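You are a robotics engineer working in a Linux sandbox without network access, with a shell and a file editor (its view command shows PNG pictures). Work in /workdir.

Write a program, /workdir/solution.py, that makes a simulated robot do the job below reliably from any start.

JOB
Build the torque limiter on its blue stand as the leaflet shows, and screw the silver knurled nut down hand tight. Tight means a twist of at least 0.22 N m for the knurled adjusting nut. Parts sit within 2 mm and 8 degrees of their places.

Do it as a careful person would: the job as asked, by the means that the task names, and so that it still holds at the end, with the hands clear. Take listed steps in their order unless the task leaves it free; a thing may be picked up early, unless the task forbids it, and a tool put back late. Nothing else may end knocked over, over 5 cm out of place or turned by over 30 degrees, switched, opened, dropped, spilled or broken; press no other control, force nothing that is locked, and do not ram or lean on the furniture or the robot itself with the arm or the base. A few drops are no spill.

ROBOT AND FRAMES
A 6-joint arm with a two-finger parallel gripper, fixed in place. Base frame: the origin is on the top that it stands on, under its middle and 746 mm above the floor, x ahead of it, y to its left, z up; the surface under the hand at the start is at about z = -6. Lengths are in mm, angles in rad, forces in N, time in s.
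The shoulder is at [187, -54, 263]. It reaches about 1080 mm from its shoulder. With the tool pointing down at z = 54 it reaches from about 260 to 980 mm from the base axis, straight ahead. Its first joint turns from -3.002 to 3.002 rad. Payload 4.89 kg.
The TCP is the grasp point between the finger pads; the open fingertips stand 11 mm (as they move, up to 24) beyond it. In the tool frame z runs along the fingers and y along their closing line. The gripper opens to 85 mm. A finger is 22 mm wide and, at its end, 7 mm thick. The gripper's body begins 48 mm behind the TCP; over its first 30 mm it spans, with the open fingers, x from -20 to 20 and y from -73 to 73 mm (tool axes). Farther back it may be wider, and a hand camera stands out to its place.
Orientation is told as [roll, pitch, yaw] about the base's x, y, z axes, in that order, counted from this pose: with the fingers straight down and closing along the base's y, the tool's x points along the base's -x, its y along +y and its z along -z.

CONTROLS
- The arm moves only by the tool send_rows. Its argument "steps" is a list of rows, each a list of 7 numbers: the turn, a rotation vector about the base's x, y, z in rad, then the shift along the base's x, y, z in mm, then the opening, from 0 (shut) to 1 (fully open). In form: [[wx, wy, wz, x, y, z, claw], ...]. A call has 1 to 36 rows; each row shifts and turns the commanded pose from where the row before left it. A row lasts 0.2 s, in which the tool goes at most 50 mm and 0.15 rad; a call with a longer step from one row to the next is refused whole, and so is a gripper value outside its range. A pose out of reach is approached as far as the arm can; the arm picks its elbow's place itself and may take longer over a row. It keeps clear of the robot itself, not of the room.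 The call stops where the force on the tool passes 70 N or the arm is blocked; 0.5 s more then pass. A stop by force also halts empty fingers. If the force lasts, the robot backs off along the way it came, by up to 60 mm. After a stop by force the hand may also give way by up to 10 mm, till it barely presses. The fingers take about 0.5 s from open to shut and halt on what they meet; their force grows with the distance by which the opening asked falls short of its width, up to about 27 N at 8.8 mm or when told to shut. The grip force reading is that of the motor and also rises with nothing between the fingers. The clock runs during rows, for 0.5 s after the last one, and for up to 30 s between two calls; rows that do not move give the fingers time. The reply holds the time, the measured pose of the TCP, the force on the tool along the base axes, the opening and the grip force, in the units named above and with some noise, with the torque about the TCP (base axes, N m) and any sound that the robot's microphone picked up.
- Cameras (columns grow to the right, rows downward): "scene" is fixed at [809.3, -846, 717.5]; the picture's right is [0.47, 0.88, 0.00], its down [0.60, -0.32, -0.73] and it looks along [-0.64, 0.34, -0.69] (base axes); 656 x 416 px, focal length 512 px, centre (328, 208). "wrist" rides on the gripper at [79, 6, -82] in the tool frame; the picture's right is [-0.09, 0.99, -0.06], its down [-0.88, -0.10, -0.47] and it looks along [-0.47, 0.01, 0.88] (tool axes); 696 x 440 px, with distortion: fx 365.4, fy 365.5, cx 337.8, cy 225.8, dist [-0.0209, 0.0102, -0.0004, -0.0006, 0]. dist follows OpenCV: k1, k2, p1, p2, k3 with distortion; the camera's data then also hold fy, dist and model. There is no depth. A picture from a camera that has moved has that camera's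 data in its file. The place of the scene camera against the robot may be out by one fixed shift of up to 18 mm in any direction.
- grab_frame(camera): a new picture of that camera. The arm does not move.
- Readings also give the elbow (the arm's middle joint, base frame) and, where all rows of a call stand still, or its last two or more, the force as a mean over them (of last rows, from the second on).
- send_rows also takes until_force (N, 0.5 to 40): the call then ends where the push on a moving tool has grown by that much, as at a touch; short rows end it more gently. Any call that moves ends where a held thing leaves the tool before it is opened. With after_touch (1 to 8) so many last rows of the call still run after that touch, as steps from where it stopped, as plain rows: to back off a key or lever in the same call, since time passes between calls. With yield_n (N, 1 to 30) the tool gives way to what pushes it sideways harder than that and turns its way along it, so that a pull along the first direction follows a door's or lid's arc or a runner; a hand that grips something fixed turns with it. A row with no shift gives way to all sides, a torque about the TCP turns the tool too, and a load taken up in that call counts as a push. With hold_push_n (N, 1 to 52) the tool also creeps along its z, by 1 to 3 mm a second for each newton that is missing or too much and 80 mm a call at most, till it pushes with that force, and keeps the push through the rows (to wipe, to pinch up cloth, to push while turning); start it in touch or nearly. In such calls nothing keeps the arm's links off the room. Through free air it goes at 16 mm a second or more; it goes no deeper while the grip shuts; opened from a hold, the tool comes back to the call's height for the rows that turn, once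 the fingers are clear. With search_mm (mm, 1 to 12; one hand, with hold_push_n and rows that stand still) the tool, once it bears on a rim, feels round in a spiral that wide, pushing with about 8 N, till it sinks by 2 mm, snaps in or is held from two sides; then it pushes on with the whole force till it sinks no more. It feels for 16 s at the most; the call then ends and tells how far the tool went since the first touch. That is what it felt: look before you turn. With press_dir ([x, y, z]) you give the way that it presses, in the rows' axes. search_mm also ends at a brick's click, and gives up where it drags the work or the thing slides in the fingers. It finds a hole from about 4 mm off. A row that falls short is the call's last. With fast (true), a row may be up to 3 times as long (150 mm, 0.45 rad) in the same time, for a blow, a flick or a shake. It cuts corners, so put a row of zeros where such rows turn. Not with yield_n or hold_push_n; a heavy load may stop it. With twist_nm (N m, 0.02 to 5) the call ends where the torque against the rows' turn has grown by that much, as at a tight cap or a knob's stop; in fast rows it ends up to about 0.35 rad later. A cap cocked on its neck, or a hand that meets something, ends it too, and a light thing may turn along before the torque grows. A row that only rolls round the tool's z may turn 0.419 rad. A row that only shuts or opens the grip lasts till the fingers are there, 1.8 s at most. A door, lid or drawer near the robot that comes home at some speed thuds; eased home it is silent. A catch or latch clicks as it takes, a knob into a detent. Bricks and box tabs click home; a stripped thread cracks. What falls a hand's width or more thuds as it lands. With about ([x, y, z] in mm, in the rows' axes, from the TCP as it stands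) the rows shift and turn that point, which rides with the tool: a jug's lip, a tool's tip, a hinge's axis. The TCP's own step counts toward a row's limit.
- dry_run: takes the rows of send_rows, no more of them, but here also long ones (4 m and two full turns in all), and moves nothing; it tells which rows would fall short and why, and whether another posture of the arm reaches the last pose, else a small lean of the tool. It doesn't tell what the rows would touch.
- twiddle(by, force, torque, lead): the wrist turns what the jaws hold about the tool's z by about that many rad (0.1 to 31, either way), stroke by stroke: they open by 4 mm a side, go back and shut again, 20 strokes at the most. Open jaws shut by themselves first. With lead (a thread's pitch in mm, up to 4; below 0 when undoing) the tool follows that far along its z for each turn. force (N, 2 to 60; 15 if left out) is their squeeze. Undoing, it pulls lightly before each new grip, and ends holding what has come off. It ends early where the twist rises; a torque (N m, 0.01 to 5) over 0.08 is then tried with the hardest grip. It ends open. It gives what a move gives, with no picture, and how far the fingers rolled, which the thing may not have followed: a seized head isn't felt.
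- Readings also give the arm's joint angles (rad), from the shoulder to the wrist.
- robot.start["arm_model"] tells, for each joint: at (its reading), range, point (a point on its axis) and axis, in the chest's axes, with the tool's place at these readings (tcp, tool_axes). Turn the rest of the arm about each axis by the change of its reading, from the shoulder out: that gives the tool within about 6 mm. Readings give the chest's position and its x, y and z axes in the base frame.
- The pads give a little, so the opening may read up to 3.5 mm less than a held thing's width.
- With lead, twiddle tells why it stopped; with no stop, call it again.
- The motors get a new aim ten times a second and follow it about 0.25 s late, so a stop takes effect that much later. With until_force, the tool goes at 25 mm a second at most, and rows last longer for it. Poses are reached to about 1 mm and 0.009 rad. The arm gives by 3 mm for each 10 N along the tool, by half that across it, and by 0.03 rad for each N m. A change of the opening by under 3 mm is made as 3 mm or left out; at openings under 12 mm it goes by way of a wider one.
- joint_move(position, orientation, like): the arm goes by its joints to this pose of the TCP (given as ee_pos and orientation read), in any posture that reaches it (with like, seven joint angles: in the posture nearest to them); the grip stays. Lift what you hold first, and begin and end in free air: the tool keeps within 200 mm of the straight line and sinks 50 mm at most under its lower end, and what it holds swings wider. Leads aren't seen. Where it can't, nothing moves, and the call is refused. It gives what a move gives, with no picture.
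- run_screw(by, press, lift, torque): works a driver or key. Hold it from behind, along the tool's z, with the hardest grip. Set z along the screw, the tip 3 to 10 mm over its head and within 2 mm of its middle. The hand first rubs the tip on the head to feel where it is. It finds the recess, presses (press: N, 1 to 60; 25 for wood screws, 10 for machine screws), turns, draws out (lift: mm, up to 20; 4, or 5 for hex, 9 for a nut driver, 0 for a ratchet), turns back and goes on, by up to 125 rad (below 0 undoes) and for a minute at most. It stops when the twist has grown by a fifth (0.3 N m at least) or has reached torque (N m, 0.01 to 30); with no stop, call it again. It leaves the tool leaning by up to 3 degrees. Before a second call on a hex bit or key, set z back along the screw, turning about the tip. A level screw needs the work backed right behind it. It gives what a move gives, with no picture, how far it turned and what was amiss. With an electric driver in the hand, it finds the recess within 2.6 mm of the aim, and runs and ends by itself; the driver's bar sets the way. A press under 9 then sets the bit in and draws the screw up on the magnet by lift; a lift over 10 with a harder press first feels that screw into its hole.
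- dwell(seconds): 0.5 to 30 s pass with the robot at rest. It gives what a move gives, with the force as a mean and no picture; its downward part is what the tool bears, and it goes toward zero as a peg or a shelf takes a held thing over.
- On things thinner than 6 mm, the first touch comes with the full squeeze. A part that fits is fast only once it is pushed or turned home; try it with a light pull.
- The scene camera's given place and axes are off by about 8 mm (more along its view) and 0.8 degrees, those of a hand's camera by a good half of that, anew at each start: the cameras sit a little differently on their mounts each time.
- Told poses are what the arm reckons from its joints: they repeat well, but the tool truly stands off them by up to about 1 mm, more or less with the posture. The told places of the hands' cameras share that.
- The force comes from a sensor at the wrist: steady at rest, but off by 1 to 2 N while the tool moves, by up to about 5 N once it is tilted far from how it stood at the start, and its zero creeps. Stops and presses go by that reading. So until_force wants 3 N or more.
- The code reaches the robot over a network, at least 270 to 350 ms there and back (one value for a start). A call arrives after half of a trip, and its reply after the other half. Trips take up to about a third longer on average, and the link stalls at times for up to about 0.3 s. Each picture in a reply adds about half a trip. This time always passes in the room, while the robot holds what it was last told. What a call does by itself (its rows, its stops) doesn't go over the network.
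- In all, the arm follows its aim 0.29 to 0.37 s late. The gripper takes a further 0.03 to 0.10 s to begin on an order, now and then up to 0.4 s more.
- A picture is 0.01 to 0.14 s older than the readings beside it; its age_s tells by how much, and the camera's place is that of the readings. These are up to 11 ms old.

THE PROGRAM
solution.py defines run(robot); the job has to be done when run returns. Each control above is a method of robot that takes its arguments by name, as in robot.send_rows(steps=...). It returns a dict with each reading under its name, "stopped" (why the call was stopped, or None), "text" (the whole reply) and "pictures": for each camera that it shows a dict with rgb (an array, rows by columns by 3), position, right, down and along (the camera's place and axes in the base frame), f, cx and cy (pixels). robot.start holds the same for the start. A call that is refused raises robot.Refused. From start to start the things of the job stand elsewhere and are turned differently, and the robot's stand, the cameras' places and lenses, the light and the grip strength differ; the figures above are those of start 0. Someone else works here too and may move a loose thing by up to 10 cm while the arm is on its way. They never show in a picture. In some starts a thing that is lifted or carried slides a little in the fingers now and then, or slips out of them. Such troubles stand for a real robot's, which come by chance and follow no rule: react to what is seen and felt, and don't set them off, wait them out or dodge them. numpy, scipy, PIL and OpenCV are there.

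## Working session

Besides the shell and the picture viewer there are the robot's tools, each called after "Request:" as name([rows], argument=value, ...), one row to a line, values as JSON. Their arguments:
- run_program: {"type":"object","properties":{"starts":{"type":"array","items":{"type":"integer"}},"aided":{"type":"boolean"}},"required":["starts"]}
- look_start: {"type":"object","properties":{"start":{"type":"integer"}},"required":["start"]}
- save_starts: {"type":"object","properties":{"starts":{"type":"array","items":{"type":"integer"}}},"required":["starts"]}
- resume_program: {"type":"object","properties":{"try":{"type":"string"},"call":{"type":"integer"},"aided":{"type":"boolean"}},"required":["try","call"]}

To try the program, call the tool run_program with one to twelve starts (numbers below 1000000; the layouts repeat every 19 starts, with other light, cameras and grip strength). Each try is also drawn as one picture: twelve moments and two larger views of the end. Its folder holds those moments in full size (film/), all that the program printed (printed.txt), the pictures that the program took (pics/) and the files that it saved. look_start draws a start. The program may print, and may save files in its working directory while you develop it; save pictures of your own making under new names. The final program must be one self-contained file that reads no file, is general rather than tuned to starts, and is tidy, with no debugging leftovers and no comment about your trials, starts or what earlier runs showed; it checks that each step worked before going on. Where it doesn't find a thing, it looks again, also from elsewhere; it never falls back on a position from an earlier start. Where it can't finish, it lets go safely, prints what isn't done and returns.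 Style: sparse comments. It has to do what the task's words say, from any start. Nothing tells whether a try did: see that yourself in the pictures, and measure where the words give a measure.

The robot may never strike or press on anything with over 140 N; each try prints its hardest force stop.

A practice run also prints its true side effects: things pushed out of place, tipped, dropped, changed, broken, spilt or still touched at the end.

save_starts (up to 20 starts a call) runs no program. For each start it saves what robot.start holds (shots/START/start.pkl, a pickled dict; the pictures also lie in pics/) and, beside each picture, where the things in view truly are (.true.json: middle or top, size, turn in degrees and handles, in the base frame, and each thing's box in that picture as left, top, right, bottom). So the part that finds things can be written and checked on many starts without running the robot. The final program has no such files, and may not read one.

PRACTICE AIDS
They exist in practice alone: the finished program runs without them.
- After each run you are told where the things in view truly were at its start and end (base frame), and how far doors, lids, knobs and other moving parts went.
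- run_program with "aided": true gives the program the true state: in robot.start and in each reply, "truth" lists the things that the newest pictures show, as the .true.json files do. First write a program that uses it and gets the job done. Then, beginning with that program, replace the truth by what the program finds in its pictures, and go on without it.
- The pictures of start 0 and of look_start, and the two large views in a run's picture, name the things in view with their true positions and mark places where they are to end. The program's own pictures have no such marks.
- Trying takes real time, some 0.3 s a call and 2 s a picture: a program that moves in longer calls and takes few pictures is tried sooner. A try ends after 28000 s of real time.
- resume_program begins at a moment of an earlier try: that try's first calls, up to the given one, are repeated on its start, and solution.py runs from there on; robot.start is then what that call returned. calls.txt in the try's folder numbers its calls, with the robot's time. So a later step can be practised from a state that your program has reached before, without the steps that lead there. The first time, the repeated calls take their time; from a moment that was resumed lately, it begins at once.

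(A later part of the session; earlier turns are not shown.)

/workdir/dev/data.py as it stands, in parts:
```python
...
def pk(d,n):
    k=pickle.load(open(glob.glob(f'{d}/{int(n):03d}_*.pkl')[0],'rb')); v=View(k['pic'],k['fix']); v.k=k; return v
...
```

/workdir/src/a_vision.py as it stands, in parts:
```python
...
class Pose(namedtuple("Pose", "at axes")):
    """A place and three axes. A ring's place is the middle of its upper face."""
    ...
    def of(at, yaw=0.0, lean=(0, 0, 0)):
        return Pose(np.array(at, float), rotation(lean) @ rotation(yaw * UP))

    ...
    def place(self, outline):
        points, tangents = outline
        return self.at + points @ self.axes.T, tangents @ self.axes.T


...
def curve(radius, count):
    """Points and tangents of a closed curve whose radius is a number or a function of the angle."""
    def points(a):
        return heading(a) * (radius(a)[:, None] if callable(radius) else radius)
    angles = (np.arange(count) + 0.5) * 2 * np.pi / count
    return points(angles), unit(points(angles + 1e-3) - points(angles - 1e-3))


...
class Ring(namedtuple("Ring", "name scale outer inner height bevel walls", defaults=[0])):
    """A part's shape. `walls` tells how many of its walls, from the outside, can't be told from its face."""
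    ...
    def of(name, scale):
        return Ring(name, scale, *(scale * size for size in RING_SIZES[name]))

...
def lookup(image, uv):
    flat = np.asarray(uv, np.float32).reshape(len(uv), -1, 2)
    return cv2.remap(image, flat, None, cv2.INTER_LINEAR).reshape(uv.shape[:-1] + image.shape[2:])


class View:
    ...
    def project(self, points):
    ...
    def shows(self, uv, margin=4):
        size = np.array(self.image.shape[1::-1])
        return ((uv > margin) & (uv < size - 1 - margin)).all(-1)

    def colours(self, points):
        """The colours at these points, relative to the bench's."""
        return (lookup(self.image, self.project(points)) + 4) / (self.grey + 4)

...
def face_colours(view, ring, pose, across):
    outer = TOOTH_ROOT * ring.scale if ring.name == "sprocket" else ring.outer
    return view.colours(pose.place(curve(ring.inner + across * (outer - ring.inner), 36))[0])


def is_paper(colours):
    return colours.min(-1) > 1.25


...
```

```bash
cd /workdir && cat src/c_job.py
```

```text
# ---------------------------------------------------------------- the job

Sighting = namedtuple("Sighting", "pose views paper")

# Corners of the camera, the knuckles and the wrist in the hand's axes.
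HULL = np.array([[-110, 45, 70], [-110, -45, 70], [-70, 0, 70], [20, 75, 48], [20, -75, 48], [-20, 75, 48],
                 [-20, -75, 48], [0, 45, 10], [0, -45, 10], [55, 0, 130], [60, 0, 240], [-60, 0, 240]], float)
SEATED = 1.5


class Job:
    def __init__(self, robot):
        self.hand = Hand(robot)
        self.scene = self.hand.look("scene")
        self.stand, self.scale = Pose.of(self.hand.pose.at * [1, 1, 0] - 5 * UP), 1.0
        self.boards = []
        self.lost_at = []
        self.failed_yaws = []

    def on_hub(self, level):
        return self.stand.at + level * self.scale * UP

    @property
    def carry_height(self):
        return self.on_hub(105)[2] + 30

    @property
    def survey_height(self):
        return self.stand.at[2] + 315

    def viewpoint(self, target, height, turn=0.0, aside=0.0):
        """The upright pose at this height from which the camera sees the target clear of the fingers."""
        camera = self.hand.mount
        slant = np.arctan2(camera.normal[0], -camera.normal[2]) - 0.17
        drop = height - target[2]
        behind = camera.at[0] + (drop + camera.at[2]) * np.tan(slant)
        return Pose.of(target, bearing(target) + turn).then(Pose.of([-behind, aside - camera.at[1], drop]))

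    def look_from(self, pose):
        self.hand.travel(pose, max(pose.at[2], self.hand.aim.at[2]))
        return self.hand.look()

    def crowding(self, pose, target, paper=None):
        """How far the hand would reach into the bench, the hub or the leaning leaflet, or out of the arm's range."""
        points = pose.at + HULL @ pose.axes.T
        height = points[:, 2] - self.stand.at[2]
        depths = [20 - height, np.minimum(45 - flat_distance(points, self.stand.at), 90 * self.scale - height)]
        if paper is not None:
            depths.append((points - paper) @ unit((paper - target) * [1, 1, 0]) + 20 - 0.45 * height)
        return max(np.max(depths), 0) + flat_distance(reachable(pose).at, pose.at)

    # ---- the stand

    def stand_guesses(self):
        """Where the stand may be: by the scene camera, then by looking round close to the robot."""
        bench, middle = self.stand.at[2], bearing(self.stand.at)
        yield from stand_candidates(self.hand.look("scene"), bench)[:1]
        for sweep in (0, 0.4, -0.4):
            for turn in (0, 1.5):
                view = self.look_from(self.viewpoint(540 * heading(middle + sweep), self.survey_height + 60, turn))
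                yield from stand_candidates(view, bench)[:1]
            yield from stand_candidates(self.hand.look("scene"), bench)[:2]

    def spot_stand(self):
        """Gives a picture of the stand from high up, and its rough pose."""
        hand, bench = self.hand, self.stand.at[2]
        for score, guess in self.stand_guesses():
            viewpoint = reachable(self.viewpoint(guess.at, self.survey_height))
            if score < 0.6:
                hand.travel(hand.aim.moved((self.survey_height - hand.aim.at[2]) * UP), 0)
                if hand.move(viewpoint, 5, until_force=10):
                    continue
            view = self.look_from(viewpoint)
            for score, pose in stand_candidates(view, bench)[:1]:
                if score > 0.62:
                    pose, _ = fit_stand(view, pose, self.scale)
                    return view, Pose(view.along_ray(pose.at, bench), pose.axes)
        raise Trouble("the blue stand wasn't found")

    def measure_stand(self):
        """Measures the stand and the hand camera against each other, then the height by touch."""
        hand = self.hand
        hand.opening, hand.fix = 85, np.zeros(6)
        view, guess = self.spot_stand()
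        views, yaw = [view], bearing(guess.at)
        for turn, height, ahead in ((0, 215, -20), (1.9, 128, 35), (0, 128, 15), (-1.9, 128, 35)):
            hand.move(reachable(Pose.of(guess.at, yaw + turn).then(Pose.of([ahead, 0, height]))), rest=1)
            views.append(hand.look())
        fix, stand, scale, share = calibrate(views, [fit_stand(view, guess, 1.0)[0] for view in views], hand.mount)
        if share < 0.8:
            raise Setback("the pictures of the stand don't agree")
        top = stand.at + SHAFT_TOP * scale * UP
        hand.opening = 0
        hand.move(Pose.of(top + 42 * UP, yaw), rest=1)
        rise = hand.feel(top[2] - 16) - top[2]
        hand.move(Pose.of(top + 50 * UP, yaw))
        if abs(rise) > 14:
            raise Setback("the shaft wasn't felt where it was seen")
        hand.fix = fix + np.r_[rise * UP @ hand.mount.axes, 0, 0, 0]
        self.stand, self.scale = stand.moved(rise * UP), scale
        self.boards = [stand.at + unit(place - stand.at) * min(flat_distance(place, stand.at), 280)
                       for place in board_candidates(self.scene, self.stand)]

    def check_stand(self):
        """Looks at the stand from close by and follows it if it has moved. Gives the picture."""
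        guess = self.stand
        for _ in range(3):
            view = self.look_from(self.viewpoint(guess.at + FLANGE_TOP * UP, self.carry_height))
            share, seen = follow_stand(view, guess, self.scale)
            if share > 0.55:
                if flat_distance(seen.at, self.stand.at) > 1.0 or abs(wrap(seen.yaw - self.stand.yaw)) > 0.02:
                    self.stand = seen
                return view
            _, guess = follow_stand(*self.spot_stand(), self.scale)
        raise Trouble("the stand can't be made out")

    # ---- finding a part

    def inspect(self, ring, guess, far_views):
        """Measures a ring from close by."""
        place = guess.at * [1, 1, 0] + self.stand.at * UP
        paper = nearest_leaflet([*far_views, self.scene], place)

        def pair(turn):
            return [self.viewpoint(guess.at, self.carry_height, turn, aside) for aside in (30, -30)]

        def cost(turn):
            sight = np.linspace(guess.at, [pose.then(self.hand.mount).at for pose in pair(turn)], 30)[:12]
            hidden = np.maximum(40 - flat_distance(sight, self.stand.at), 0).mean()
            return max(self.crowding(pose, place, paper) for pose in pair(turn)) + 5 * hidden + 8 * abs(turn)

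        views = [self.look_from(pose) for pose in pair(min(np.linspace(-2.7, 2.7, 11), key=cost))]
        merit, pose = fit_lying_ring(views, ring, self.stand, guess.at)
        return Sighting(pose, views, paper) if merit > 0.6 else None

    def find(self, ring):
        """Searches from above places that are known to be free, two views at a time, so prints don't deceive."""
        self.hand.opening = 85
        places = self.lost_at + self.boards[:1] + [self.stand.at] + self.boards[1:2]
        for turn, place in product((0, 1.0, -1.0, 2.6), places):
            views = [self.look_from(self.viewpoint(place, self.survey_height - 40, turn, aside)) for aside in (45, -45)]
            for order in (views, views[::-1]):
                candidates = ring_candidates(order[0], ring, self.stand.at[2])
                for merit, pose in ranked(fit_lying_ring(order, ring, self.stand, near) for near in candidates)[:2]:
                    sighting = merit > 0.58 and self.inspect(ring, pose, views)
                    if sighting:
                        return sighting
        raise Trouble(f"the {ring.name} wasn't found")

    # ---- taking it

    def plan_grasp(self, ring, sighting):
        pose = sighting.pose
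        middle = pose.at - ring.height / 2 * pose.normal
        on_peg = pose.tilt < 0.2 and abs(pose.at[2] - ring.height - self.on_hub(PEG_SEAT)[2]) < 2.5
        overhangs = on_peg and ring.name != "bush"
        depth = min(ring.height + (2.5 if overhangs else -0.3), 12) - ring.height / 2
        yaws = bearing(pose.at) + np.arange(-16, 17) * np.pi / TEETH
        if ring.name == "sprocket":
            yaws += wrap(pose.yaw - yaws, 2 * np.pi / TEETH)
        points, taken = obstacles(sighting.views, middle - depth * UP, self.stand, self.scale)

        def cost(grasp):
            x, y, _ = np.abs((points - middle) @ rotation(grasp.yaw * UP)).T
            under_fingers = (x < 13) & (np.abs(y - ring.outer - 10) < 6)
            turn = abs(wrap(grasp.yaw - bearing(pose.at)))
            failures = sum(abs(wrap(grasp.yaw - yaw, np.pi)) < 0.3 for yaw in self.failed_yaws)
            return (self.crowding(grasp, pose.at, sighting.paper) + 50 * taken[under_fingers].mean() + 15 * failures
                    + 4 * turn + 100 * (turn > 2.85) + 60 * abs(grasp.axes[:, 1] @ pose.normal))

        back = Pose.of((tip_length(ring.width) - depth) * UP)
        return min((Pose.of(middle, yaw, pose.lean / 2).then(back) for yaw in yaws), key=cost)

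    def holds(self, ring):
        return self.hand.opening < ring.width - 5 and -4 < self.hand.reading["opening"] - ring.width < 2.5

    def check_hold(self, ring):
        if not self.holds(ring):
            raise Setback("it isn't between the fingers")

    def close_on(self, ring, grasp):
        if self.hand.approach(grasp) > max(2.5, 0.35 * ring.height):
            raise Setback("something is in the fingers' way")
        self.hand.grip(ring.width - 14)
        self.check_hold(ring)

    def pick(self, ring):
        """Finds the part and lifts it. Gives its pose in the hand."""
        hand = self.hand
        sighting = self.find(ring)
        grasp = self.plan_grasp(ring, sighting)
        hand.opening = ring.width + 10
        hand.travel(grasp.moved(80 * grasp.normal), self.carry_height)
        self.failed_yaws.append(grasp.yaw)
        self.close_on(ring, grasp)
        self.failed_yaws = []
        held = hand.pose.inverse().then(sighting.pose)
        if ring.name == "plate":
            hand.wriggle(sighting.pose.at, 8, 0.26, 0.17)
        hand.move(hand.aim.moved(14 * UP), 3)
        self.check_hold(ring)
        return Pose.of(held.at * [1, 0, 1], held.yaw, held.lean * [0, 1, 0])

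    def grasp_on_shaft(self, ring, top, yaw):
        depth = min(ring.height - 0.3, 0.65 * RING_SIZES["nut"][2])
        return Pose.of([*self.stand.at[:2], top + tip_length(ring.width) - depth], yaw)

    def take_off(self, ring, top, turn):
        """Takes a part that is stuck at this height off the shaft again. Gives its pose in the hand."""
        hand = self.hand
        grasp = self.grasp_on_shaft(ring, top, bearing(self.stand.at) + turn)
        hand.move(hand.aim.moved(6 * UP))
        hand.opening = ring.width + 20
        hand.move(grasp.moved((ring.height + 6) * UP), rest=3)
        self.close_on(ring, grasp)
        held = Pose.of((top - hand.pose.at[2]) * UP)
        if ring.name == "nut":
            hand.twiddle(by=-25, force=30, lead=-THREAD_PITCH * self.scale)
            hand.grip(ring.width - 14)
        hand.wriggle(self.stand.at, self.on_hub(SHAFT_TOP)[2] + ring.height + 6 - top, 0.8, 0.04, until_force=15)
        self.check_hold(ring)
        return held

    # ---- putting it on

    def put_down(self, ring):
        """Lays the held part flat on the end of the stand's foot."""
        hand = self.hand
        yaw = bearing(self.stand.at) + wrap(self.stand.yaw - bearing(self.stand.at), np.pi)
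        spot = self.on_hub(STAND_TOP) - (33 * self.scale + ring.outer) * heading(yaw)
        goal = Pose.of(spot + tip_length(ring.width) * UP, yaw)
        hand.travel(goal.moved(80 * UP), self.carry_height)
        hand.move(goal, 3, until_force=10)
        hand.grip(ring.width + 10)

    def carry(self, ring, held):
        """Brings the part just above the shaft, by how it is seen to sit in the fingers. Gives that pose."""
        hand = self.hand
        views = [self.check_stand()]
        hand.move(Pose.of([*self.stand.at[:2], self.carry_height], bearing(self.stand.at) + 0.3), rest=1)
        views.append(hand.look())
        self.check_hold(ring)
        merit, held = fit_held_ring([hand.own_view(view) for view in views], ring, held)
        yaw = bearing(self.stand.at) + held.yaw
        if ring.name == "plate":
            yaw += wrap(self.stand.yaw - yaw, np.pi)
        above = Pose.of(self.on_hub(SHAFT_TOP) + (ring.height + 3) * UP, yaw).then(held.inverse())
        if merit < 0.4 or held.tilt > 0.6 or self.crowding(above, self.stand.at) > 10:
            self.put_down(ring)
            raise Setback("it sat badly in the fingers and was laid down")
        hand.move(above.moved(12 * UP))
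        hand.move(above, 3, until_force=8)
        hand.settle(above)
        return held

    def put_on(self, ring, seat, held):
        """Works the part down the shaft and lets go. Gives the height of its top at that moment."""
        hand = self.hand
        way = self.on_hub(seat)[2] + ring.height - hand.pose.then(held).at[2]
        sway = {"plate": 0.04, "nut": 0.0}.get(ring.name, 0.14)
        hand.wriggle(self.stand.at, way - 1, 0.7, sway, until_force=9)
        self.check_hold(ring)
        hand.grip(ring.width + 10)
        return hand.pose.then(held).at[2]

    def press_on(self, ring, seat, top):
        """Presses on the part, which is no higher than `top`, on both sides of the shaft. Gives its height."""
        hand = self.hand
        gap = (38 if ring.name == "sprocket" else 28) * self.scale
        above = Pose.of([*self.stand.at[:2], top + 5 + tip_length(gap)], hand.aim.yaw)
        hand.travel(above, above.at[2])
        hand.grip(gap)
        hand.settle(above)
        return hand.feel(self.on_hub(seat)[2] + ring.height - 3.5)

    def screw_down(self, nut, top):
        """Turns the nut till it resists. Tells whether it does."""
        hand = self.hand
        for twist in NUT_TWISTS:
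            grasp = self.grasp_on_shaft(nut, top, bearing(self.stand.at))
            hand.move(grasp, until_force=15)
            hand.settle(grasp)
            before = hand.pose.at[2]
            if "torque asked" in hand.twiddle(by=9, force=20, torque=twist, lead=THREAD_PITCH * self.scale):
                return True
            top = max(top + hand.pose.at[2] - before, self.on_hub(STACK[-1][1])[2] + nut.height)
        return False

    def add(self, ring, seat):
        """Puts one part in its place and makes sure by touch that it is there."""
        hand, home = self.hand, self.on_hub(seat)[2] + ring.height
        self.lost_at, self.failed_yaws, top = [], [], -np.inf
        for attempt in range(10):
            fast = ring.name != "nut"
            try:
                held = self.take_off(ring, top, 0.8 * (-1) ** attempt) if top > home - SEATED else self.pick(ring)
                top = self.put_on(ring, seat, self.carry(ring, held))
                fast = fast or self.screw_down(ring, top)
            except Setback as setback:
                print(f"The {ring.name} has to be taken again: {setback}")
                self.let_go(ring)
                self.lost_at = [hand.tips * [1, 1, 0] + self.stand.at * UP]
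                if flat_distance(hand.tips, self.stand.at) > 45:
                    top = -np.inf
                    continue
                self.check_stand()
                top = self.on_hub(SHAFT_TOP)[2] + ring.height + 4
            top = self.press_on(ring, seat, max(top, home))
            if fast and abs(top - home) < SEATED:
                return
        raise Trouble(f"the {ring.name} couldn't be put in its place")

    def let_go(self, ring):
        low = self.hand.tips[2] < self.on_hub(PEG_SEAT + 8)[2]
        if self.holds(ring) and not low and flat_distance(self.hand.tips, self.stand.at) > 10:
            self.put_down(ring)
        self.hand.grip(max(self.hand.opening, ring.width + 10))

    def withdraw(self):
        hand = self.hand
        hand.move(reachable(hand.aim.moved(max(self.carry_height + 60 - hand.aim.at[2], 0) * UP)))

    def prepare(self):
        for _ in range(4):
            try:
                return self.measure_stand()
            except Setback as setback:
                print(f"The stand has to be measured again: {setback}")
        raise Trouble("the stand couldn't be measured")


def run(robot):
    job, left = Job(robot), list(STACK)
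    try:
        job.prepare()
        while left:
            name, seat = left[0]
            job.add(Ring.of(name, job.scale), seat)
            del left[0]
        print("The torque limiter is built and its nut is tight.")
    except (Setback, Trouble, robot.Refused) as trouble:
        print(f"Not finished: {trouble}. Still to be fitted: {', '.join(name for name, _ in left)}.")
        with suppress(Setback, robot.Refused):
            job.let_go(Ring.of(left[0][0], job.scale))
    with suppress(Setback, robot.Refused):
        job.withdraw()
```

```bash
cd /workdir && cat dev/data.py dev/ov.py dev/mont.py; ls runs/011_start111 | head -150 | tr '\n' ' '; grep -n -v '^     \.' runs/011_start111/log.txt | tail -120 | cut -c1-170 | head -70
```

```text
import glob, pickle, json, sys, time
for _f in sorted(glob.glob('/workdir/src/*.py')): exec(compile(open(_f).read(), _f, 'exec'))
np.set_printoptions(precision=2,suppress=True,linewidth=200)
def load(d):
    o=[]
    for f in sorted(glob.glob(d+'/[0-9]*.pkl')):
        k=pickle.load(open(f,'rb')); v=View(k['pic']); v.name=f.split('/')[-1][3:-4]; v.last=k['last']; o.append(v)
    return o
def truth(s):
    t={}
    for x in json.load(open(f'/workdir/shots/{s%19}/pics/000_scene.true.json'))['things']: t.setdefault(x['name'],[]).append(x)
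    return t
def hand_of(r): return Pose(np.array(r['ee_pos'],float), Rotation.from_euler('xyz', r['orientation']).as_matrix())
NAMES={'lining':'friction lining','bush':'bronze centre bush','sprocket':'plate sprocket','plate':'pressure plate','nut':'knurled adjusting nut'}
SETS=(0,1,2,4,6,10,13,14,16,17)
import re
def pk(d,n):
    k=pickle.load(open(glob.glob(f'{d}/{int(n):03d}_*.pkl')[0],'rb')); v=View(k['pic'],k['fix']); v.k=k; return v
def nums(t): return [float(x) for x in re.findall(r'-?\d+\.?\d*',t)]
exec(open('/workdir/dev/data.py').read())
def tile(v,ring,pose,Z=4,half=45,text='',draw=True):
    u=v.project(pose.at).round()
    a=cv2.getRectSubPix(v.k['pic']['rgb'],(2*half+1,2*half+1),tuple(map(float,u)))
    a=cv2.resize(a,None,fx=Z,fy=Z,interpolation=cv2.INTER_CUBIC)[:,:,::-1].copy()
    if draw:
        for q in v.project(pose.place(joined(*ring.rims(pose,v,36)))[0]):
            x,y=((q-u+half+.5)*Z-.5).round().astype(int); cv2.circle(a,(x,y),1,(0,255,0),-1)
    cv2.putText(a,text,(3,13),0,.5,(0,255,255),1)
    return a
def sheet(ims,cols):
    ims=[cv2.resize(a,ims[0].shape[1::-1]) for a in ims]
    while len(ims)%cols: ims.append(ims[0]*0)
    cv2.imwrite('/workdir/dev/m.png',np.vstack([np.hstack(ims[i:i+cols]) for i in range(0,len(ims),cols)]))
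import sys, pickle, cv2, numpy as np
# usage: mont.py out cols scale crop(x0,y0,x1,y1|-) files...
out,cols,sc,crop=sys.argv[1],int(sys.argv[2]),float(sys.argv[3]),sys.argv[4]
ims=[]
for f in sys.argv[5:]:
    a=pickle.load(open(f,'rb'))['pic']['rgb'][:,:,::-1] if f.endswith('pkl') else cv2.imread(f)
    if crop!='-':
        x0,y0,x1,y1=map(int,crop.split(',')); a=a[y0:y1,x0:x1]
    a=cv2.resize(a,None,fx=sc,fy=sc,interpolation=cv2.INTER_CUBIC if sc>1 else cv2.INTER_AREA)
    if ims: a=cv2.resize(a,ims[0].shape[1::-1])
    p=f.split('/'); cv2.putText(a,(p[1][4:]+' ' if len(p)>2 else '')+p[-1][:-4],(3,13),0,.45,(0,255,255),1); ims.append(a)
while len(ims)%cols: ims.append(ims[0]*0)
cv2.imwrite(out,np.vstack([np.hstack(ims[i:i+cols]) for i in range(0,len(ims),cols)]))
000_.pkl 001_scene.pkl 002_scene.pkl 003_spot_stand.pkl 004_measure_stand.pkl 005_measure_stand.pkl 006_measure_stand.pkl 007_measure_stand.pkl 008_findlining.pkl 009_findlining.pkl 010_inspectlining.pkl 011_inspectlining.pkl 012_check_stand.pkl 013_carrylining.pkl 014_findbush.pkl 015_findbush.pkl 016_inspectbush.pkl 017_inspectbush.pkl 018_check_stand.pkl 019_carrybush.pkl 020_findsprocket.pkl 021_findsprocket.pkl 022_inspectsprocket.pkl 023_inspectsprocket.pkl 024_check_stand.pkl 025_carrysprocket.pkl 026_findlining.pkl 027_findlining.pkl 028_inspectlining.pkl 029_inspectlining.pkl 030_inspectlining.pkl 031_inspectlining.pkl 032_findlining.pkl 033_findlining.pkl 034_findlining.pkl 035_findlining.pkl 036_inspectlining.pkl 037_inspectlining.pkl 038_inspectlining.pkl 039_inspectlining.pkl 040_findlining.pkl 041_findlining.pkl 042_inspectlining.pkl 043_inspectlining.pkl 044_inspectlining.pkl 045_inspectlining.pkl 046_findlining.pkl 047_findlining.pkl 048_inspectlining.pkl 049_inspectlining.pkl 050_inspectlining.pkl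 051_inspectlining.pkl 052_findlining.pkl 053_findlining.pkl 054_findlining.pkl 055_findlining.pkl 056_inspectlining.pkl 057_inspectlining.pkl 058_inspectlining.pkl 059_inspectlining.pkl 060_findlining.pkl 061_findlining.pkl 062_inspectlining.pkl 063_inspectlining.pkl 064_inspectlining.pkl 065_inspectlining.pkl calls.txt film film.png log.txt pics printed.txt solution.py 170:< fit_held_ring [V24, V25] sprocket = [0.66, P([ 0.7  0.1 -9.9] y20.9 l[-0.1  0.2])]
173:< carry = P([ 0.7  0.1 -9.9] y20.9 l[-0.1  0.2])
174:> put_on  sprocket 54.00 P([ 0.7  0.1 -9.9] y20.9 l[-0.1  0.2]) #108
178:< rel put_on -1.5
179:< put_on = 58.66
180:> press_on  sprocket 54.00 60.15 #111
189:< rel press_on 0.0
190:< press_on = 60.17
191:> add  lining 60.00 #119
192:> pick  lining #119
193:> find  lining #119
197:< fit_lying_ring [V26, V27] lining = [0.85, P([ 690.2 -250.5   26.5] y-4.6 l[0. 0.])]
198:< fit_lying_ring [V26, V27] lining = [0.00, P([ 482.2 -307.    13.9] y0.6 l[0. 0.])]
199:< fit_lying_ring [V26, V27] lining = [0.00, P([ 629.6 -180.6   13.9] y1.7 l[0. 0.])]
200:< fit_lying_ring [V26, V27] lining = [0.35, P([977.6 -92.8   1.3] y-0.0 l[0. 0.])]
201:> inspect  lining P([ 690.2 -250.5   26.5] y-4.6 l[0. 0.]) [V26, V27] #124
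202:< nearest_leaflet [V26, V27, V1] [ 690.24 -250.45   -2.85] = [ 762.24 -182.45   -2.85]
206:< fit_lying_ring [V28, V29] lining = [0.00, P([ 689.1 -251.4   26.5] y3.1 l[0. 0.])]
207:< fit_lying_ring [V27, V26] lining = [0.84, P([ 690.2 -250.4   26.5] y-9.6 l[0. 0.])]
208:< fit_lying_ring [V27, V26] lining = [0.00, P([ 482.2 -307.    13.9] y0.2 l[0. 0.])]
209:< fit_lying_ring [V27, V26] lining = [0.00, P([ 629.6 -180.5   13.9] y2.6 l[0. 0.])]
210:> inspect  lining P([ 690.2 -250.4   26.5] y-9.6 l[0. 0.]) [V26, V27] #129
211:< nearest_leaflet [V26, V27, V1] [ 690.21 -250.43   -2.85] = [ 762.21 -182.43   -2.85]
214:< fit_lying_ring [V30, V31] lining = [0.00, P([ 689.  -251.4   26.5] y2.2 l[0. 0.])]
218:< fit_lying_ring [V32, V33] lining = [0.39, P([ 697.3 -258.    23.5] y-1.7 l[21.3 27.5])]
219:< fit_lying_ring [V32, V33] lining = [0.29, P([1239.5  -33.3   22.4] y2.8 l[-44.6  25.5])]
220:< fit_lying_ring [V33, V32] lining = [0.46, P([ 689.1 -250.3   26.5] y-0.0 l[0. 0.])]
221:< fit_lying_ring [V33, V32] lining = [0.26, P([ 938.7 -725.2   13.9] y0.0 l[0. 0.])]
222:< fit_lying_ring [V33, V32] lining = [0.26, P([1007.8 -798.8   13.9] y-0.0 l[0. 0.])]
223:< fit_lying_ring [V33, V32] lining = [0.29, P([ 930.9 -739.4   13.9] y0.1 l[0. 0.])]
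224:< fit_lying_ring [V33, V32] lining = [0.36, P([1120.3 -542.2   16.2] y-4.1 l[-53.8  19.6])]
227:< fit_lying_ring [V34, V35] lining = [0.89, P([ 690.2 -249.8   26.5] y0.4 l[0. 0.])]
228:< fit_lying_ring [V34, V35] lining = [0.00, P([ 481.9 -305.3   13.9] y0.0 l[0. 0.])]
229:< fit_lying_ring [V34, V35] lining = [0.00, P([ 629.6 -178.9   13.9] y-1.2 l[0. 0.])]
230:< fit_lying_ring [V34, V35] lining = [0.43, P([600.1 121.4  30.7] y1.7 l[  3.7 -57.5])]
231:< fit_lying_ring [V34, V35] lining = [0.00, P([ 485.4 -378.    13.9] y-0.1 l[0. 0.])]
232:> inspect  lining P([ 690.2 -249.8   26.5] y0.4 l[0. 0.]) [V34, V35] #142
233:< nearest_leaflet [V34, V35, V1] [ 690.22 -249.8    -2.85] = [ 762.22 -181.8    -2.85]
237:< fit_lying_ring [V36, V37] lining = [0.00, P([ 688.9 -251.5   26.5] y3.5 l[0. 0.])]
238:< fit_lying_ring [V35, V34] lining = [0.89, P([ 690.2 -249.8   26.5] y0.5 l[0. 0.])]
239:< fit_lying_ring [V35, V34] lining = [0.00, P([ 482.  -305.3   13.9] y0.0 l[0. 0.])]
240:< fit_lying_ring [V35, V34] lining = [0.00, P([ 629.6 -178.9   13.9] y-1.2 l[0. 0.])]
241:> inspect  lining P([ 690.2 -249.8   26.5] y0.5 l[0. 0.]) [V34, V35] #147
242:< nearest_leaflet [V34, V35, V1] [ 690.22 -249.81   -2.85] = [ 762.22 -181.81   -2.85]
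245:< fit_lying_ring [V38, V39] lining = [0.00, P([ 688.9 -251.5   26.5] y1.7 l[0. 0.])]
249:< fit_lying_ring [V40, V41] lining = [0.90, P([ 689.8 -249.7   26.5] y-1.9 l[0. 0.])]
250:< fit_lying_ring [V40, V41] lining = [0.00, P([ 627.7 -177.4   13.9] y1.5 l[0. 0.])]
251:< fit_lying_ring [V40, V41] lining = [0.36, P([1030.2 -595.    31.4] y-1.0 l[14.8 35.2])]
252:> inspect  lining P([ 689.8 -249.7   26.5] y-1.9 l[0. 0.]) [V40, V41] #156
253:< nearest_leaflet [V40, V41, V1] [ 689.76 -249.68   -2.85] = [ 761.76 -181.68   -2.85]
257:< fit_lying_ring [V42, V43] lining = [0.00, P([ 689.  -251.4   26.5] y1.8 l[0. 0.])]
258:< fit_lying_ring [V41, V40] lining = [0.91, P([ 689.8 -249.7   26.5] y-0.6 l[0. 0.])]
259:< fit_lying_ring [V41, V40] lining = [0.00, P([ 627.7 -177.4   13.9] y1.3 l[0. 0.])]
260:< fit_lying_ring [V41, V40] lining = [0.22, P([ 953.6 -722.7    1.3] y-0.0 l[0. 0.])]
261:< fit_lying_ring [V41, V40] lining = [0.00, P([ 565.8 -250.3   13.9] y-0.0 l[0. 0.])]
262:< fit_lying_ring [V41, V40] lining = [0.33, P([1024.7 -608.8   35.2] y0.6 l[-38.1  48.9])]
263:> inspect  lining P([ 689.8 -249.7   26.5] y-0.6 l[0. 0.]) [V40, V41] #161
264:< nearest_leaflet [V40, V41, V1] [ 689.78 -249.68   -2.85] = [ 761.78 -181.68   -2.85]
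267:< fit_lying_ring [V44, V45] lining = [0.00, P([ 689.  -251.2   26.5] y1.2 l[0. 0.])]
271:< fit_lying_ring [V46, V47] lining = [0.82, P([ 688.5 -251.5   26.5] y0.0 l[0. 0.])]
272:< fit_lying_ring [V46, V47] lining = [0.00, P([ 543.5 -379.5   26.5] y-1.4 l[0. 0.])]
273:< fit_lying_ring [V46, V47] lining = [0.00, P([ 483.2 -303.8   26.5] y-2.8 l[0. 0.])]
274:< fit_lying_ring [V46, V47] lining = [0.00, P([ 628.1 -181.7   13.9] y2.7 l[0. 0.])]
275:> inspect  lining P([ 688.5 -251.5   26.5] y0.0 l[0. 0.]) [V46, V47] #170
276:< nearest_leaflet [V46, V47, V1] [ 688.49 -251.48   -2.85] = [ 784.49 -207.48   -2.85]
280:< fit_lying_ring [V48, V49] lining = [0.00, P([ 689.2 -251.4   26.5] y1.7 l[0. 0.])]
281:< fit_lying_ring [V47, V46] lining = [0.82, P([ 688.5 -251.5   26.5] y0.0 l[0. 0.])]
282:< fit_lying_ring [V47, V46] lining = [0.00, P([ 543.6 -379.6   26.5] y-1.6 l[0. 0.])]
283:< fit_lying_ring [V47, V46] lining = [0.00, P([ 482.8 -304.1   26.5] y0.6 l[0. 0.])]
284:< fit_lying_ring [V47, V46] lining = [0.00, P([ 628.1 -181.8   13.9] y2.5 l[0. 0.])]
```

View /workdir/start0/pics/000_scene.png

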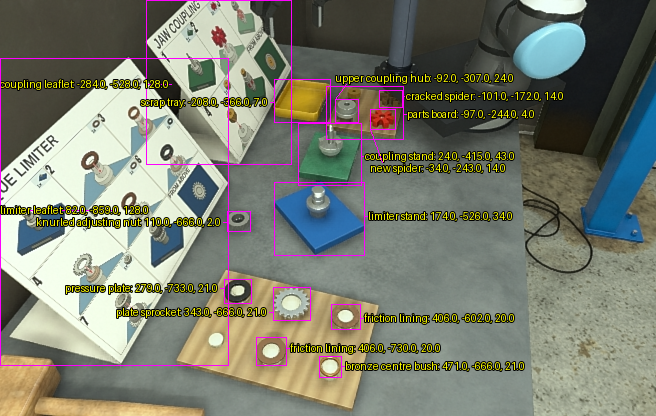

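```bash
cd /workdir && python3 dev/mont.py dev/m.png 2 0.8 - runs/011_start111/02[6789]_*.pkl && cat > dev/t10.py <<'E'
exec(open('/workdir/dev/data.py').read())
d='runs/011_start111'
for n in (26,27,28,29,10,11):
    v=pk(d,n); r=Ring.of('lining',v.k['scale']); p=Pose.of([689.1,-251.4,26.5])
    print(n,v.grey,np.median(face_colours(v,r,p,.55),0),is_paper(v.colours(p.place(curve(r.outer+10,36))[0])).mean())
E
python3 dev/t10.py; grep -n -A3 'inspect  bush' runs/011_start107/log.txt | cut -c1-150 | head -20;  grep -n 'fit_lying_ring.* bush' runs/011_start107/log.txt | cut -c1-150 | awk '{print}' | head -40
```

```text
26 [ 92.51 110.16 101.31] [0.91 0.71 0.61] 0.0
27 [ 92.14 110.78 104.53] [1.08 0.83 0.7 ] 0.0
28 [122.19 130.79 103.48] [0.63 0.55 0.54] 0.0
29 [100.96 109.42  94.45] [0.78 0.66 0.59] 0.0
10 [ 89.33 105.8   95.62] [1.12 0.87 0.76] 0.0
11 [79.91 96.65 89.66] [1.2  0.91 0.78] 0.0
104:> inspect  bush P([ 932.1 -238.3    7.8] y0.5 l[-13.5  48.3]) [V20, V21] #70
105-< nearest_leaflet [V20, V21, V1] [ 932.06 -238.35   -6.62] = [ 848.06 -334.35   -6.62]
106-     . 71 send [221.  -49.3   0. ] t 165.8 [888.0, -217.4, 268.9] [0.002, -0.004, 1.892] F [0.0, -0.4, 0.1] [0.07, -0.01, 0.0] o 85.2  
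107-     . 72 send [   0.     0.1 -144.3] t 168.0 [888.1, -218.0, 123.7] [0.002, -0.003, 1.89] F [-0.5, -0.3, -0.1] [0.06, -0.09, 0.01] o 85.2  
--
127:> inspect  bush P([ 669.4 -188.6   22. ] y-11.4 l[0. 0.]) [V24, V25] #80
128-< nearest_leaflet [V24, V25, V1] [ 669.41 -188.65   -6.62] = [ 717.41 -180.65   -6.62]
129-     . 81 send [336.1 -11.6   0. ] t 216.5 [715.7, -166.5, 267.7] [0.004, 0.003, -0.305] F [-0.3, 0.2, 0.1] [-0.02, -0.06, 0.01] o 85.2  
130-     . 82 send [   0.     0.  -143.8] t 218.7 [715.3, -166.3, 124.4] [-0.002, -0.002, -0.297] F [-0.1, 0.2, 0.2] [-0.01, -0.01, 0.01] o 85.2  
--
133:> inspect  bush P([ 665.9 -189.4    3.8] y-0.4 l[ 2.  26.6]) [V24, V25] #85
134-< nearest_leaflet [V24, V25, V1] [ 665.92 -189.37   -6.62] = [ 717.92 -181.37   -6.62]
135-     . 86 send [ 9.9 57.9 -0. ] t 225.0 [707.4, -165.8, 124.3] [-0.003, -0.004, -0.305] F [0.4, -0.5, 0.2] [0.07, 0.04, 0.0] o 85.2  
136-     . 88 send [-17.8 -57.3  -0. ] t 227.1 [690.1, -223.6, 124.4] [0.004, 0.003, -0.306] F [0.0, 0.2, 0.2] [-0.04, -0.02, -0.02] o 85.2  
--
145:> inspect  bush P([ 669.4 -188.6   22. ] y1.9 l[0. 0.]) [V24, V25] #89
146-< nearest_leaflet [V24, V25, V1] [ 669.41 -188.63   -6.62] = [ 717.41 -180.63   -6.62]
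147-     . 90 send [25.8 56.8 -0. ] t 246.9 [716.1, -166.4, 124.1] [-0.002, 0.004, -0.297] F [0.3, -0.9, 0.2] [0.15, 0.04, 0.0] o 85.2  
148-     . 92 send [-17.8 -57.3   0.1] t 249.1 [697.9, -223.6, 124.3] [0.0, 0.004, -0.297] F [0.3, 0.2, 0.1] [-0.02, 0.04, 0.0] o 85.2  
--
98:< fit_lying_ring [V20, V21] bush = [0.54, P([771.2 -19.   10.5] y-5.0 l[0. 0.])]
99:< fit_lying_ring [V20, V21] bush = [0.00, P([ 753.3 -193.1   22. ] y-10.0 l[0. 0.])]
100:< fit_lying_ring [V20, V21] bush = [0.40, P([ 674.2 -191.4   10.5] y2.5 l[0. 0.])]
101:< fit_lying_ring [V20, V21] bush = [0.60, P([ 932.1 -238.3    7.8] y0.5 l[-13.5  48.3])]
102:< fit_lying_ring [V20, V21] bush = [0.49, P([758.5 -24.2   4.1] y1.1 l[-17.2  25.4])]
103:< fit_lying_ring [V20, V21] bush = [0.00, P([722.4 -32.4  -1. ] y0.0 l[0. 0.])]
109:< fit_lying_ring [V22, V23] bush = [0.35, P([ 933.8 -235.9   14.1] y-2.1 l[  7.3 -59.5])]
110:< fit_lying_ring [V21, V20] bush = [0.52, P([772.2 -18.9  10.5] y-8.0 l[0. 0.])]
111:< fit_lying_ring [V21, V20] bush = [0.26, P([ 696.5 -563.9   10.5] y0.0 l[0. 0.])]
112:< fit_lying_ring [V21, V20] bush = [0.46, P([ 678.3 -191.8   22. ] y1.3 l[0. 0.])]
113:< fit_lying_ring [V21, V20] bush = [0.00, P([ 753.4 -193.2   22. ] y-8.7 l[0. 0.])]
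114:< fit_lying_ring [V21, V20] bush = [0.47, P([759.2 -25.1   5.5] y-1.9 l[-16.4  34.2])]
115:< fit_lying_ring [V21, V20] bush = [0.00, P([1084.8 -475.5   -1. ] y-0.0 l[0. 0.])]
116:< fit_lying_ring [V21, V20] bush = [0.00, P([ 746.4 -114.1   10.5] y-0.0 l[0. 0.])]
120:< fit_lying_ring [V24, V25] bush = [0.63, P([ 669.4 -188.6   22. ] y-11.4 l[0. 0.])]
121:< fit_lying_ring [V24, V25] bush = [0.00, P([ 779.3 -197.9   -1. ] y-2.1 l[0. 0.])]
122:< fit_lying_ring [V24, V25] bush = [0.31, P([772.9 -20.6  -1. ] y-0.3 l[0.2 5.9])]
123:< fit_lying_ring [V24, V25] bush = [0.60, P([ 665.9 -189.4    3.8] y-0.4 l[ 2.  26.6])]
124:< fit_lying_ring [V24, V25] bush = [0.00, P([ 666.6 -102.8   -1. ] y-0.0 l[0. 0.])]
125:< fit_lying_ring [V24, V25] bush = [0.00, P([657.7 -23.8  22. ] y-0.0 l[0. 0.])]
126:< fit_lying_ring [V24, V25] bush = [0.00, P([ 650.4 -165.2   -1. ] y0.9 l[0. 0.])]
132:< fit_lying_ring [V26, V27] bush = [0.28, P([ 671.8 -190.7   22. ] y3.2 l[0. 0.])]
137:< fit_lying_ring [V28, V29] bush = [0.35, P([ 666.9 -190.    22. ] y0.0 l[0. 0.])]
138:< fit_lying_ring [V25, V24] bush = [0.63, P([ 669.4 -188.6   22. ] y1.9 l[0. 0.])]
139:< fit_lying_ring [V25, V24] bush = [0.26, P([ 328.8 -550.5   14.1] y0.7 l[ 17.8 -11.3])]
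140:< fit_lying_ring [V25, V24] bush = [0.59, P([ 666.  -189.4    3.8] y-0.5 l[ 2.2 26.6])]
141:< fit_lying_ring [V25, V24] bush = [0.00, P([651.  -78.7  -1. ] y0.1 l[0. 0.])]
142:< fit_lying_ring [V25, V24] bush = [0.00, P([643.  -13.8  10.5] y-0.0 l[0. 0.])]
143:< fit_lying_ring [V25, V24] bush = [0.00, P([ 650.3 -164.7   -1. ] y-0.5 l[0. 0.])]
144:< fit_lying_ring [V25, V24] bush = [0.00, P([ 666.7 -102.5   -1. ] y-0.0 l[0. 0.])]
149:< fit_lying_ring [V30, V31] bush = [0.32, P([ 672. -191.   22.] y-0.2 l[0. 0.])]
154:< fit_lying_ring [V32, V33] bush = [0.35, P([ 666.7 -190.1   22. ] y0.0 l[0. 0.])]
158:< fit_lying_ring [V34, V35] bush = [0.49, P([  51.9 -548.1   29.1] y4.3 l[-47.7  24.5])]
159:< fit_lying_ring [V34, V35] bush = [0.34, P([ 422.1 -109.9    3.4] y-0.0 l[-2.8 -0.8])]
160:< fit_lying_ring [V34, V35] bush = [0.65, P([ 151.5 -460.1   10.1] y3.9 l[55.8  8.5])]
161:< fit_lying_ring [V34, V35] bush = [0.29, P([ 627.4 -198.8   10.3] y-1.9 l[ 5.9 28.7])]
162:< fit_lying_ring [V34, V35] bush = [0.26, P([ 154.8 -302.5   10.5] y-0.0 l[0. 0.])]
168:< fit_lying_ring [V36, V37] bush = [0.30, P([ 148.1 -455.3   13.1] y-0.2 l[59.9 -0.5])]
169:< fit_lying_ring [V35, V34] bush = [0.51, P([  52.  -546.5   29.8] y4.1 l[-46.3  24.5])]
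170:< fit_lying_ring [V35, V34] bush = [0.28, P([ 111.  -218.4   20.6] y-2.9 l[-53.  -19.2])]
```

View /workdir/dev/m.png

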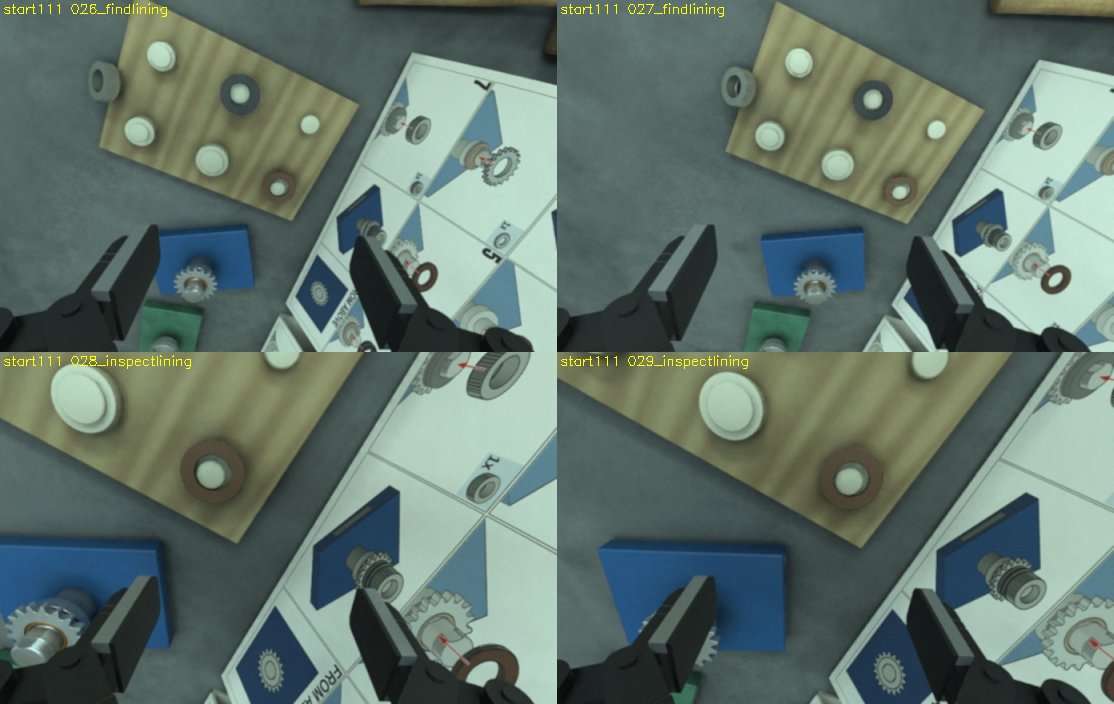

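```bash
cd /workdir && grep -n 'fit_lying_ring.* bush' runs/011_start107/log.txt | cut -c1-150 | awk -F'[][]' '{split($4,a,","); if (a[1]>0.56) print}' | tail -8; python3 dev/mont.py dev/m.png 2 0.8 - runs/011_start107/02[0246]_*.pkl runs/011_start107/03[46]_*.pkl
```

```text
120:< fit_lying_ring [V24, V25] bush = [0.63, P([ 669.4 -188.6   22. ] y-11.4 l[0. 0.])]
123:< fit_lying_ring [V24, V25] bush = [0.60, P([ 665.9 -189.4    3.8] y-0.4 l[ 2.  26.6])]
138:< fit_lying_ring [V25, V24] bush = [0.63, P([ 669.4 -188.6   22. ] y1.9 l[0. 0.])]
140:< fit_lying_ring [V25, V24] bush = [0.59, P([ 666.  -189.4    3.8] y-0.5 l[ 2.2 26.6])]
160:< fit_lying_ring [V34, V35] bush = [0.65, P([ 151.5 -460.1   10.1] y3.9 l[55.8  8.5])]
177:< fit_lying_ring [V38, V39] bush = [0.65, P([764.9 -20.6  22. ] y-5.4 l[0. 0.])]
182:< fit_lying_ring [V38, V39] bush = [0.60, P([ 925.1 -230.5   13. ] y0.9 l[-14.8  50.1])]
189:< fit_lying_ring [V40, V41] bush = [0.89, P([767.2 -21.3  22. ] y-10.0 l[0. 0.])]
```

View /workdir/dev/m.png

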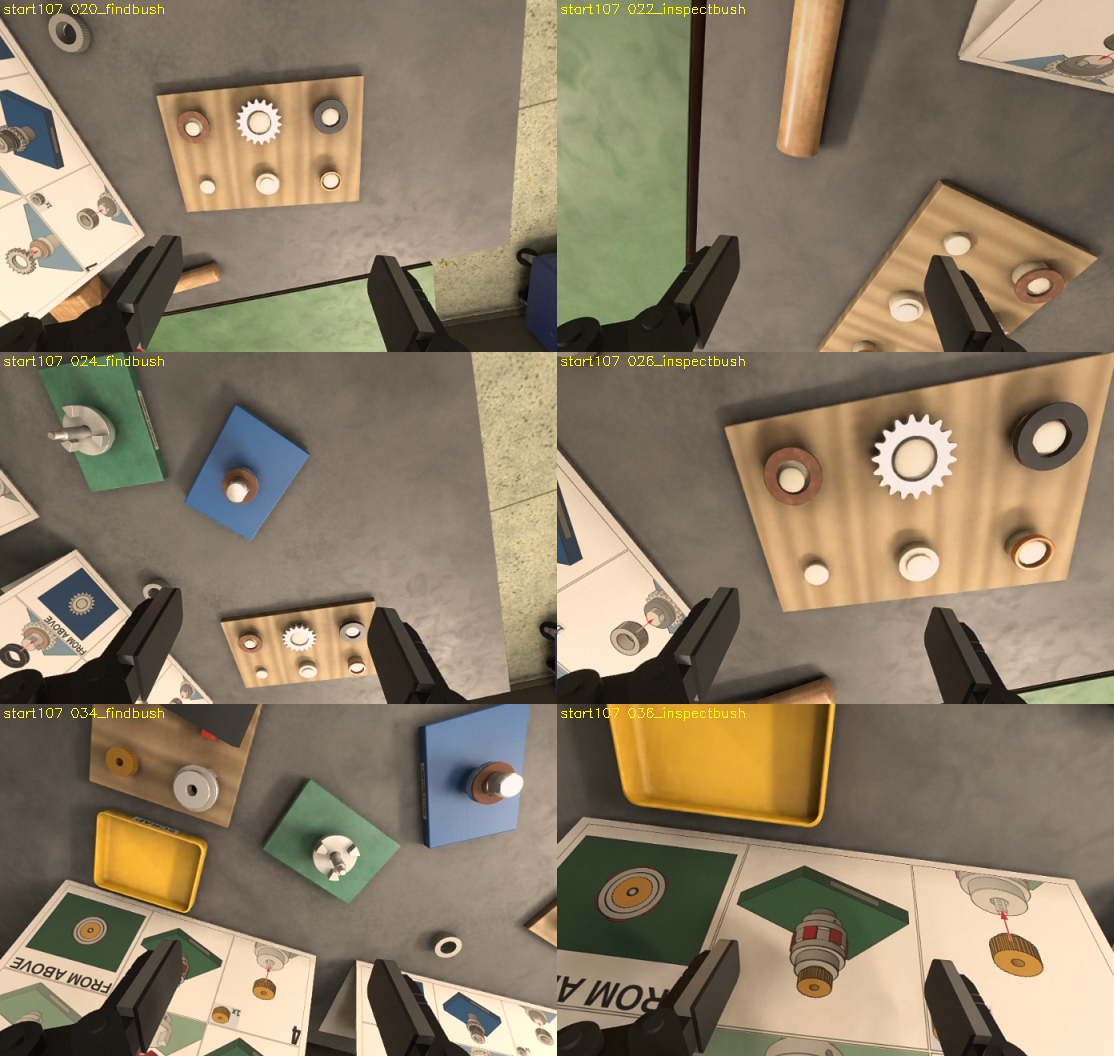

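```bash
cd /workdir && cat > dev/t10.py <<'E'
exec(open('/workdir/dev/data.py').read())
for d in sorted(glob.glob('runs/011_*')):
    out=[];greys=[]
    for f in sorted(glob.glob(d+'/[0-9]*.pkl')):
        n=int(f.split('/')[-1][:3])
        if n<8 or 'scene' in f: continue
        v=pk(d,n); st=Pose(*v.k['stand']); 
        if v.k['scale']==1: continue
        greys.append(v.grey)
        p=st.at+(np.array([[60,40,20],[-60,40,20],[60,-40,20],[-60,-40,20],[60,0,20],[-60,0,20]])*v.k['scale'])@st.axes.T
        uv=v.project(p)
        if v.shows(uv).all(): out.append(np.median(lookup(v.image,uv),0).round().astype(int))
    g=np.array(greys); print(d,*[tuple(o.tolist()) for o in out[:7]]); print('   grey',np.median(g,0),'r/g',np.percentile(g[:,0]/g[:,1],[0,50,100]),'b/g',np.percentile(g[:,2]/g[:,1],[0,50,100]),'g',np.percentile(g[:,1],[0,50,100]),'calib',np.median([pk(d,n).grey for n in range(3,8)],0))
E
python3 dev/t10.py; grep -n -i 'stop\| F ' runs/011_start108/log.txt | grep -v '^.*send.* o [0-9.]*  *$' | awk '{print}' | cut -c1-230 | tail -8; cat runs/011_start108/printed.txt; grep -n -i '70\b' runs/011_start108/calls.txt | head -5 | cut -c1-200; head -3 runs/011_start108/calls.txt
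```

```text
runs/011_start100 (51, 101, 149) (50, 103, 153) (53, 110, 163) (53, 104, 154) (64, 97, 136) (53, 106, 156) (51, 105, 156)
   grey [110.   105.95 104.1 ] r/g [1.01 1.04 1.04] b/g [0.98 0.98 0.99] g [ 97.02 105.95 123.56] calib [104.96 101.39  99.61]
runs/011_start107 (92, 117, 148) (86, 117, 155) (105, 132, 167) (123, 145, 177) (92, 117, 149) (97, 124, 160) (102, 128, 163)
   grey [131.36 119.26 104.61] r/g [1.06 1.1  1.11] b/g [0.86 0.88 0.88] g [107.78 119.26 134.33] calib [128.42 116.64 102.  ]
runs/011_start108 (66, 85, 105) (67, 94, 114) (64, 91, 110) (67, 85, 106) (58, 87, 108) (68, 93, 115)
   grey [117.38 107.13  87.47] r/g [0.99 1.11 1.12] b/g [0.81 0.82 0.84] g [ 92.14 107.13 117.01] calib [104.24  94.33  77.54]
runs/011_start110 (60, 77, 109) (47, 70, 100) (66, 88, 117) (66, 80, 113) (54, 81, 114) (52, 75, 106)
   grey [119.54 113.72 104.66] r/g [1.05 1.06 1.08] b/g [0.9  0.93 0.95] g [ 90.67 113.72 133.72] calib [104.15  98.    91.48]
runs/011_start111 (39, 86, 129) (39, 86, 129) (30, 57, 78) (47, 88, 126) (40, 79, 115) (39, 87, 131) (42, 91, 138)
   grey [ 94.6  110.65 100.73] r/g [0.82 0.84 0.94] b/g [0.78 0.91 0.97] g [ 96.65 110.65 138.63] calib [ 82.74 100.47  94.25]
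runs/011_start96 (72, 121, 170) (84, 123, 171) (75, 125, 175) (82, 131, 168) (66, 113, 159) (80, 129, 176) (74, 126, 176)
   grey [123.58 122.8  119.35] r/g [1.   1.01 1.01] b/g [0.96 0.96 0.97] g [107.24 122.8  148.59] calib [115.64 114.87 111.18]
runs/011_start97 (53, 108, 147) (57, 115, 156) (56, 99, 133) (64, 109, 145) (54, 110, 150) (55, 112, 151) (60, 106, 140)
   grey [101.55 104.56  93.24] r/g [0.97 0.97 0.97] b/g [0.89 0.89 0.89] g [ 92.91 104.56 118.07] calib [97.02 99.78 89.  ]
runs/011_start99 (83, 125, 160) (88, 124, 156) (87, 131, 166) (94, 132, 164) (87, 125, 157) (84, 120, 151) (82, 123, 155)
   grey [151.9  145.84 131.32] r/g [1.01 1.04 1.05] b/g [0.88 0.9  0.91] g [129.34 145.84 163.03] calib [143.07 137.03 122.97]
240:     . 146 send [  0.    0.  -24.8] u9 t 325.0 [541.9, -157.8, 81.8] [0.0, 0.009, -0.208] F [-0.7, 0.4, 0.6] [-0.06, -0.07, 0.01] o 47.2 row 36: F changed by as much as was as 
252:     . 155 send [  0.    0.  -10.3] u5 t 338.5 [541.4, -157.6, 88.3] [-0.003, 0.002, -0.216] F [-0.1, -0.6, 0.6] [0.08, -0.04, 0.02] o 30.0 row 7: F changed by as much as was ask 
313:     . 190 send [  0.    0.  -10.8] u5 t 439.8 [541.7, -157.8, 94.8] [0.0, -0.002, -1.67] F [-0.4, 0.2, 0.6] [-0.05, -0.04, 0.03] o 30.0 row 8: F changed by as much as was ask 
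361:     . 215 send [  0.    0.  -13.1] u9 t 491.6 [542.3, -157.6, 104.9] [0.005, -0.002, -0.313] F [-0.5, 1.7, 0.0] [0.04, -0.05, 0.03] o 44.9 row 10: F changed by as much as was as 
367:     . 218 twid  b9 f20 t0.35 l1.61 t 526.9 [541.3, -157.2, 104.9] [0.007, 0.002, -3.025] F [-0.4, -0.1, -0.1] [0.01, -0.05, 0.01] o 66.8  9.006
373:     . 224 twid  b9 f20 t0.35 l1.61 t 569.3 [542.2, -157.7, 103.4] [-0.005, 0.0, -3.026] F [-0.4, 0.1, -0.2] [-0.04, -0.05, -0.01] o 66.8  9.006
375:     . 226 twid  b9 f20 t0.35 l1.61 t 613.7 [541.8, -157.1, 101.4] [-0.002, -0.004, -0.731] F [-0.6, 0.1, -0.3] [-0.02, -0.09, 0.01] o 66.8 the twist at the wrist rose to the tor 7.679
382:     . 231 send [  0.    0.  -15.2] u5 t 622.6 [541.8, -157.7, 111.9] [0.0, -0.004, -0.731] F [0.1, -0.5, 0.5] [0.02, -0.01, 0.02] o 30.0 row 11: F changed by as much as was as 
The torque limiter is built and its nut is tight.
70:70 157.2 s send_rows
124:124 270.6 s send_rows
170:170 390.5 s send_rows
204:204 470.1 s send_rows
1 0.2 s grab_frame
2 0.8 s grab_frame
3 1.4 s grab_frame
```

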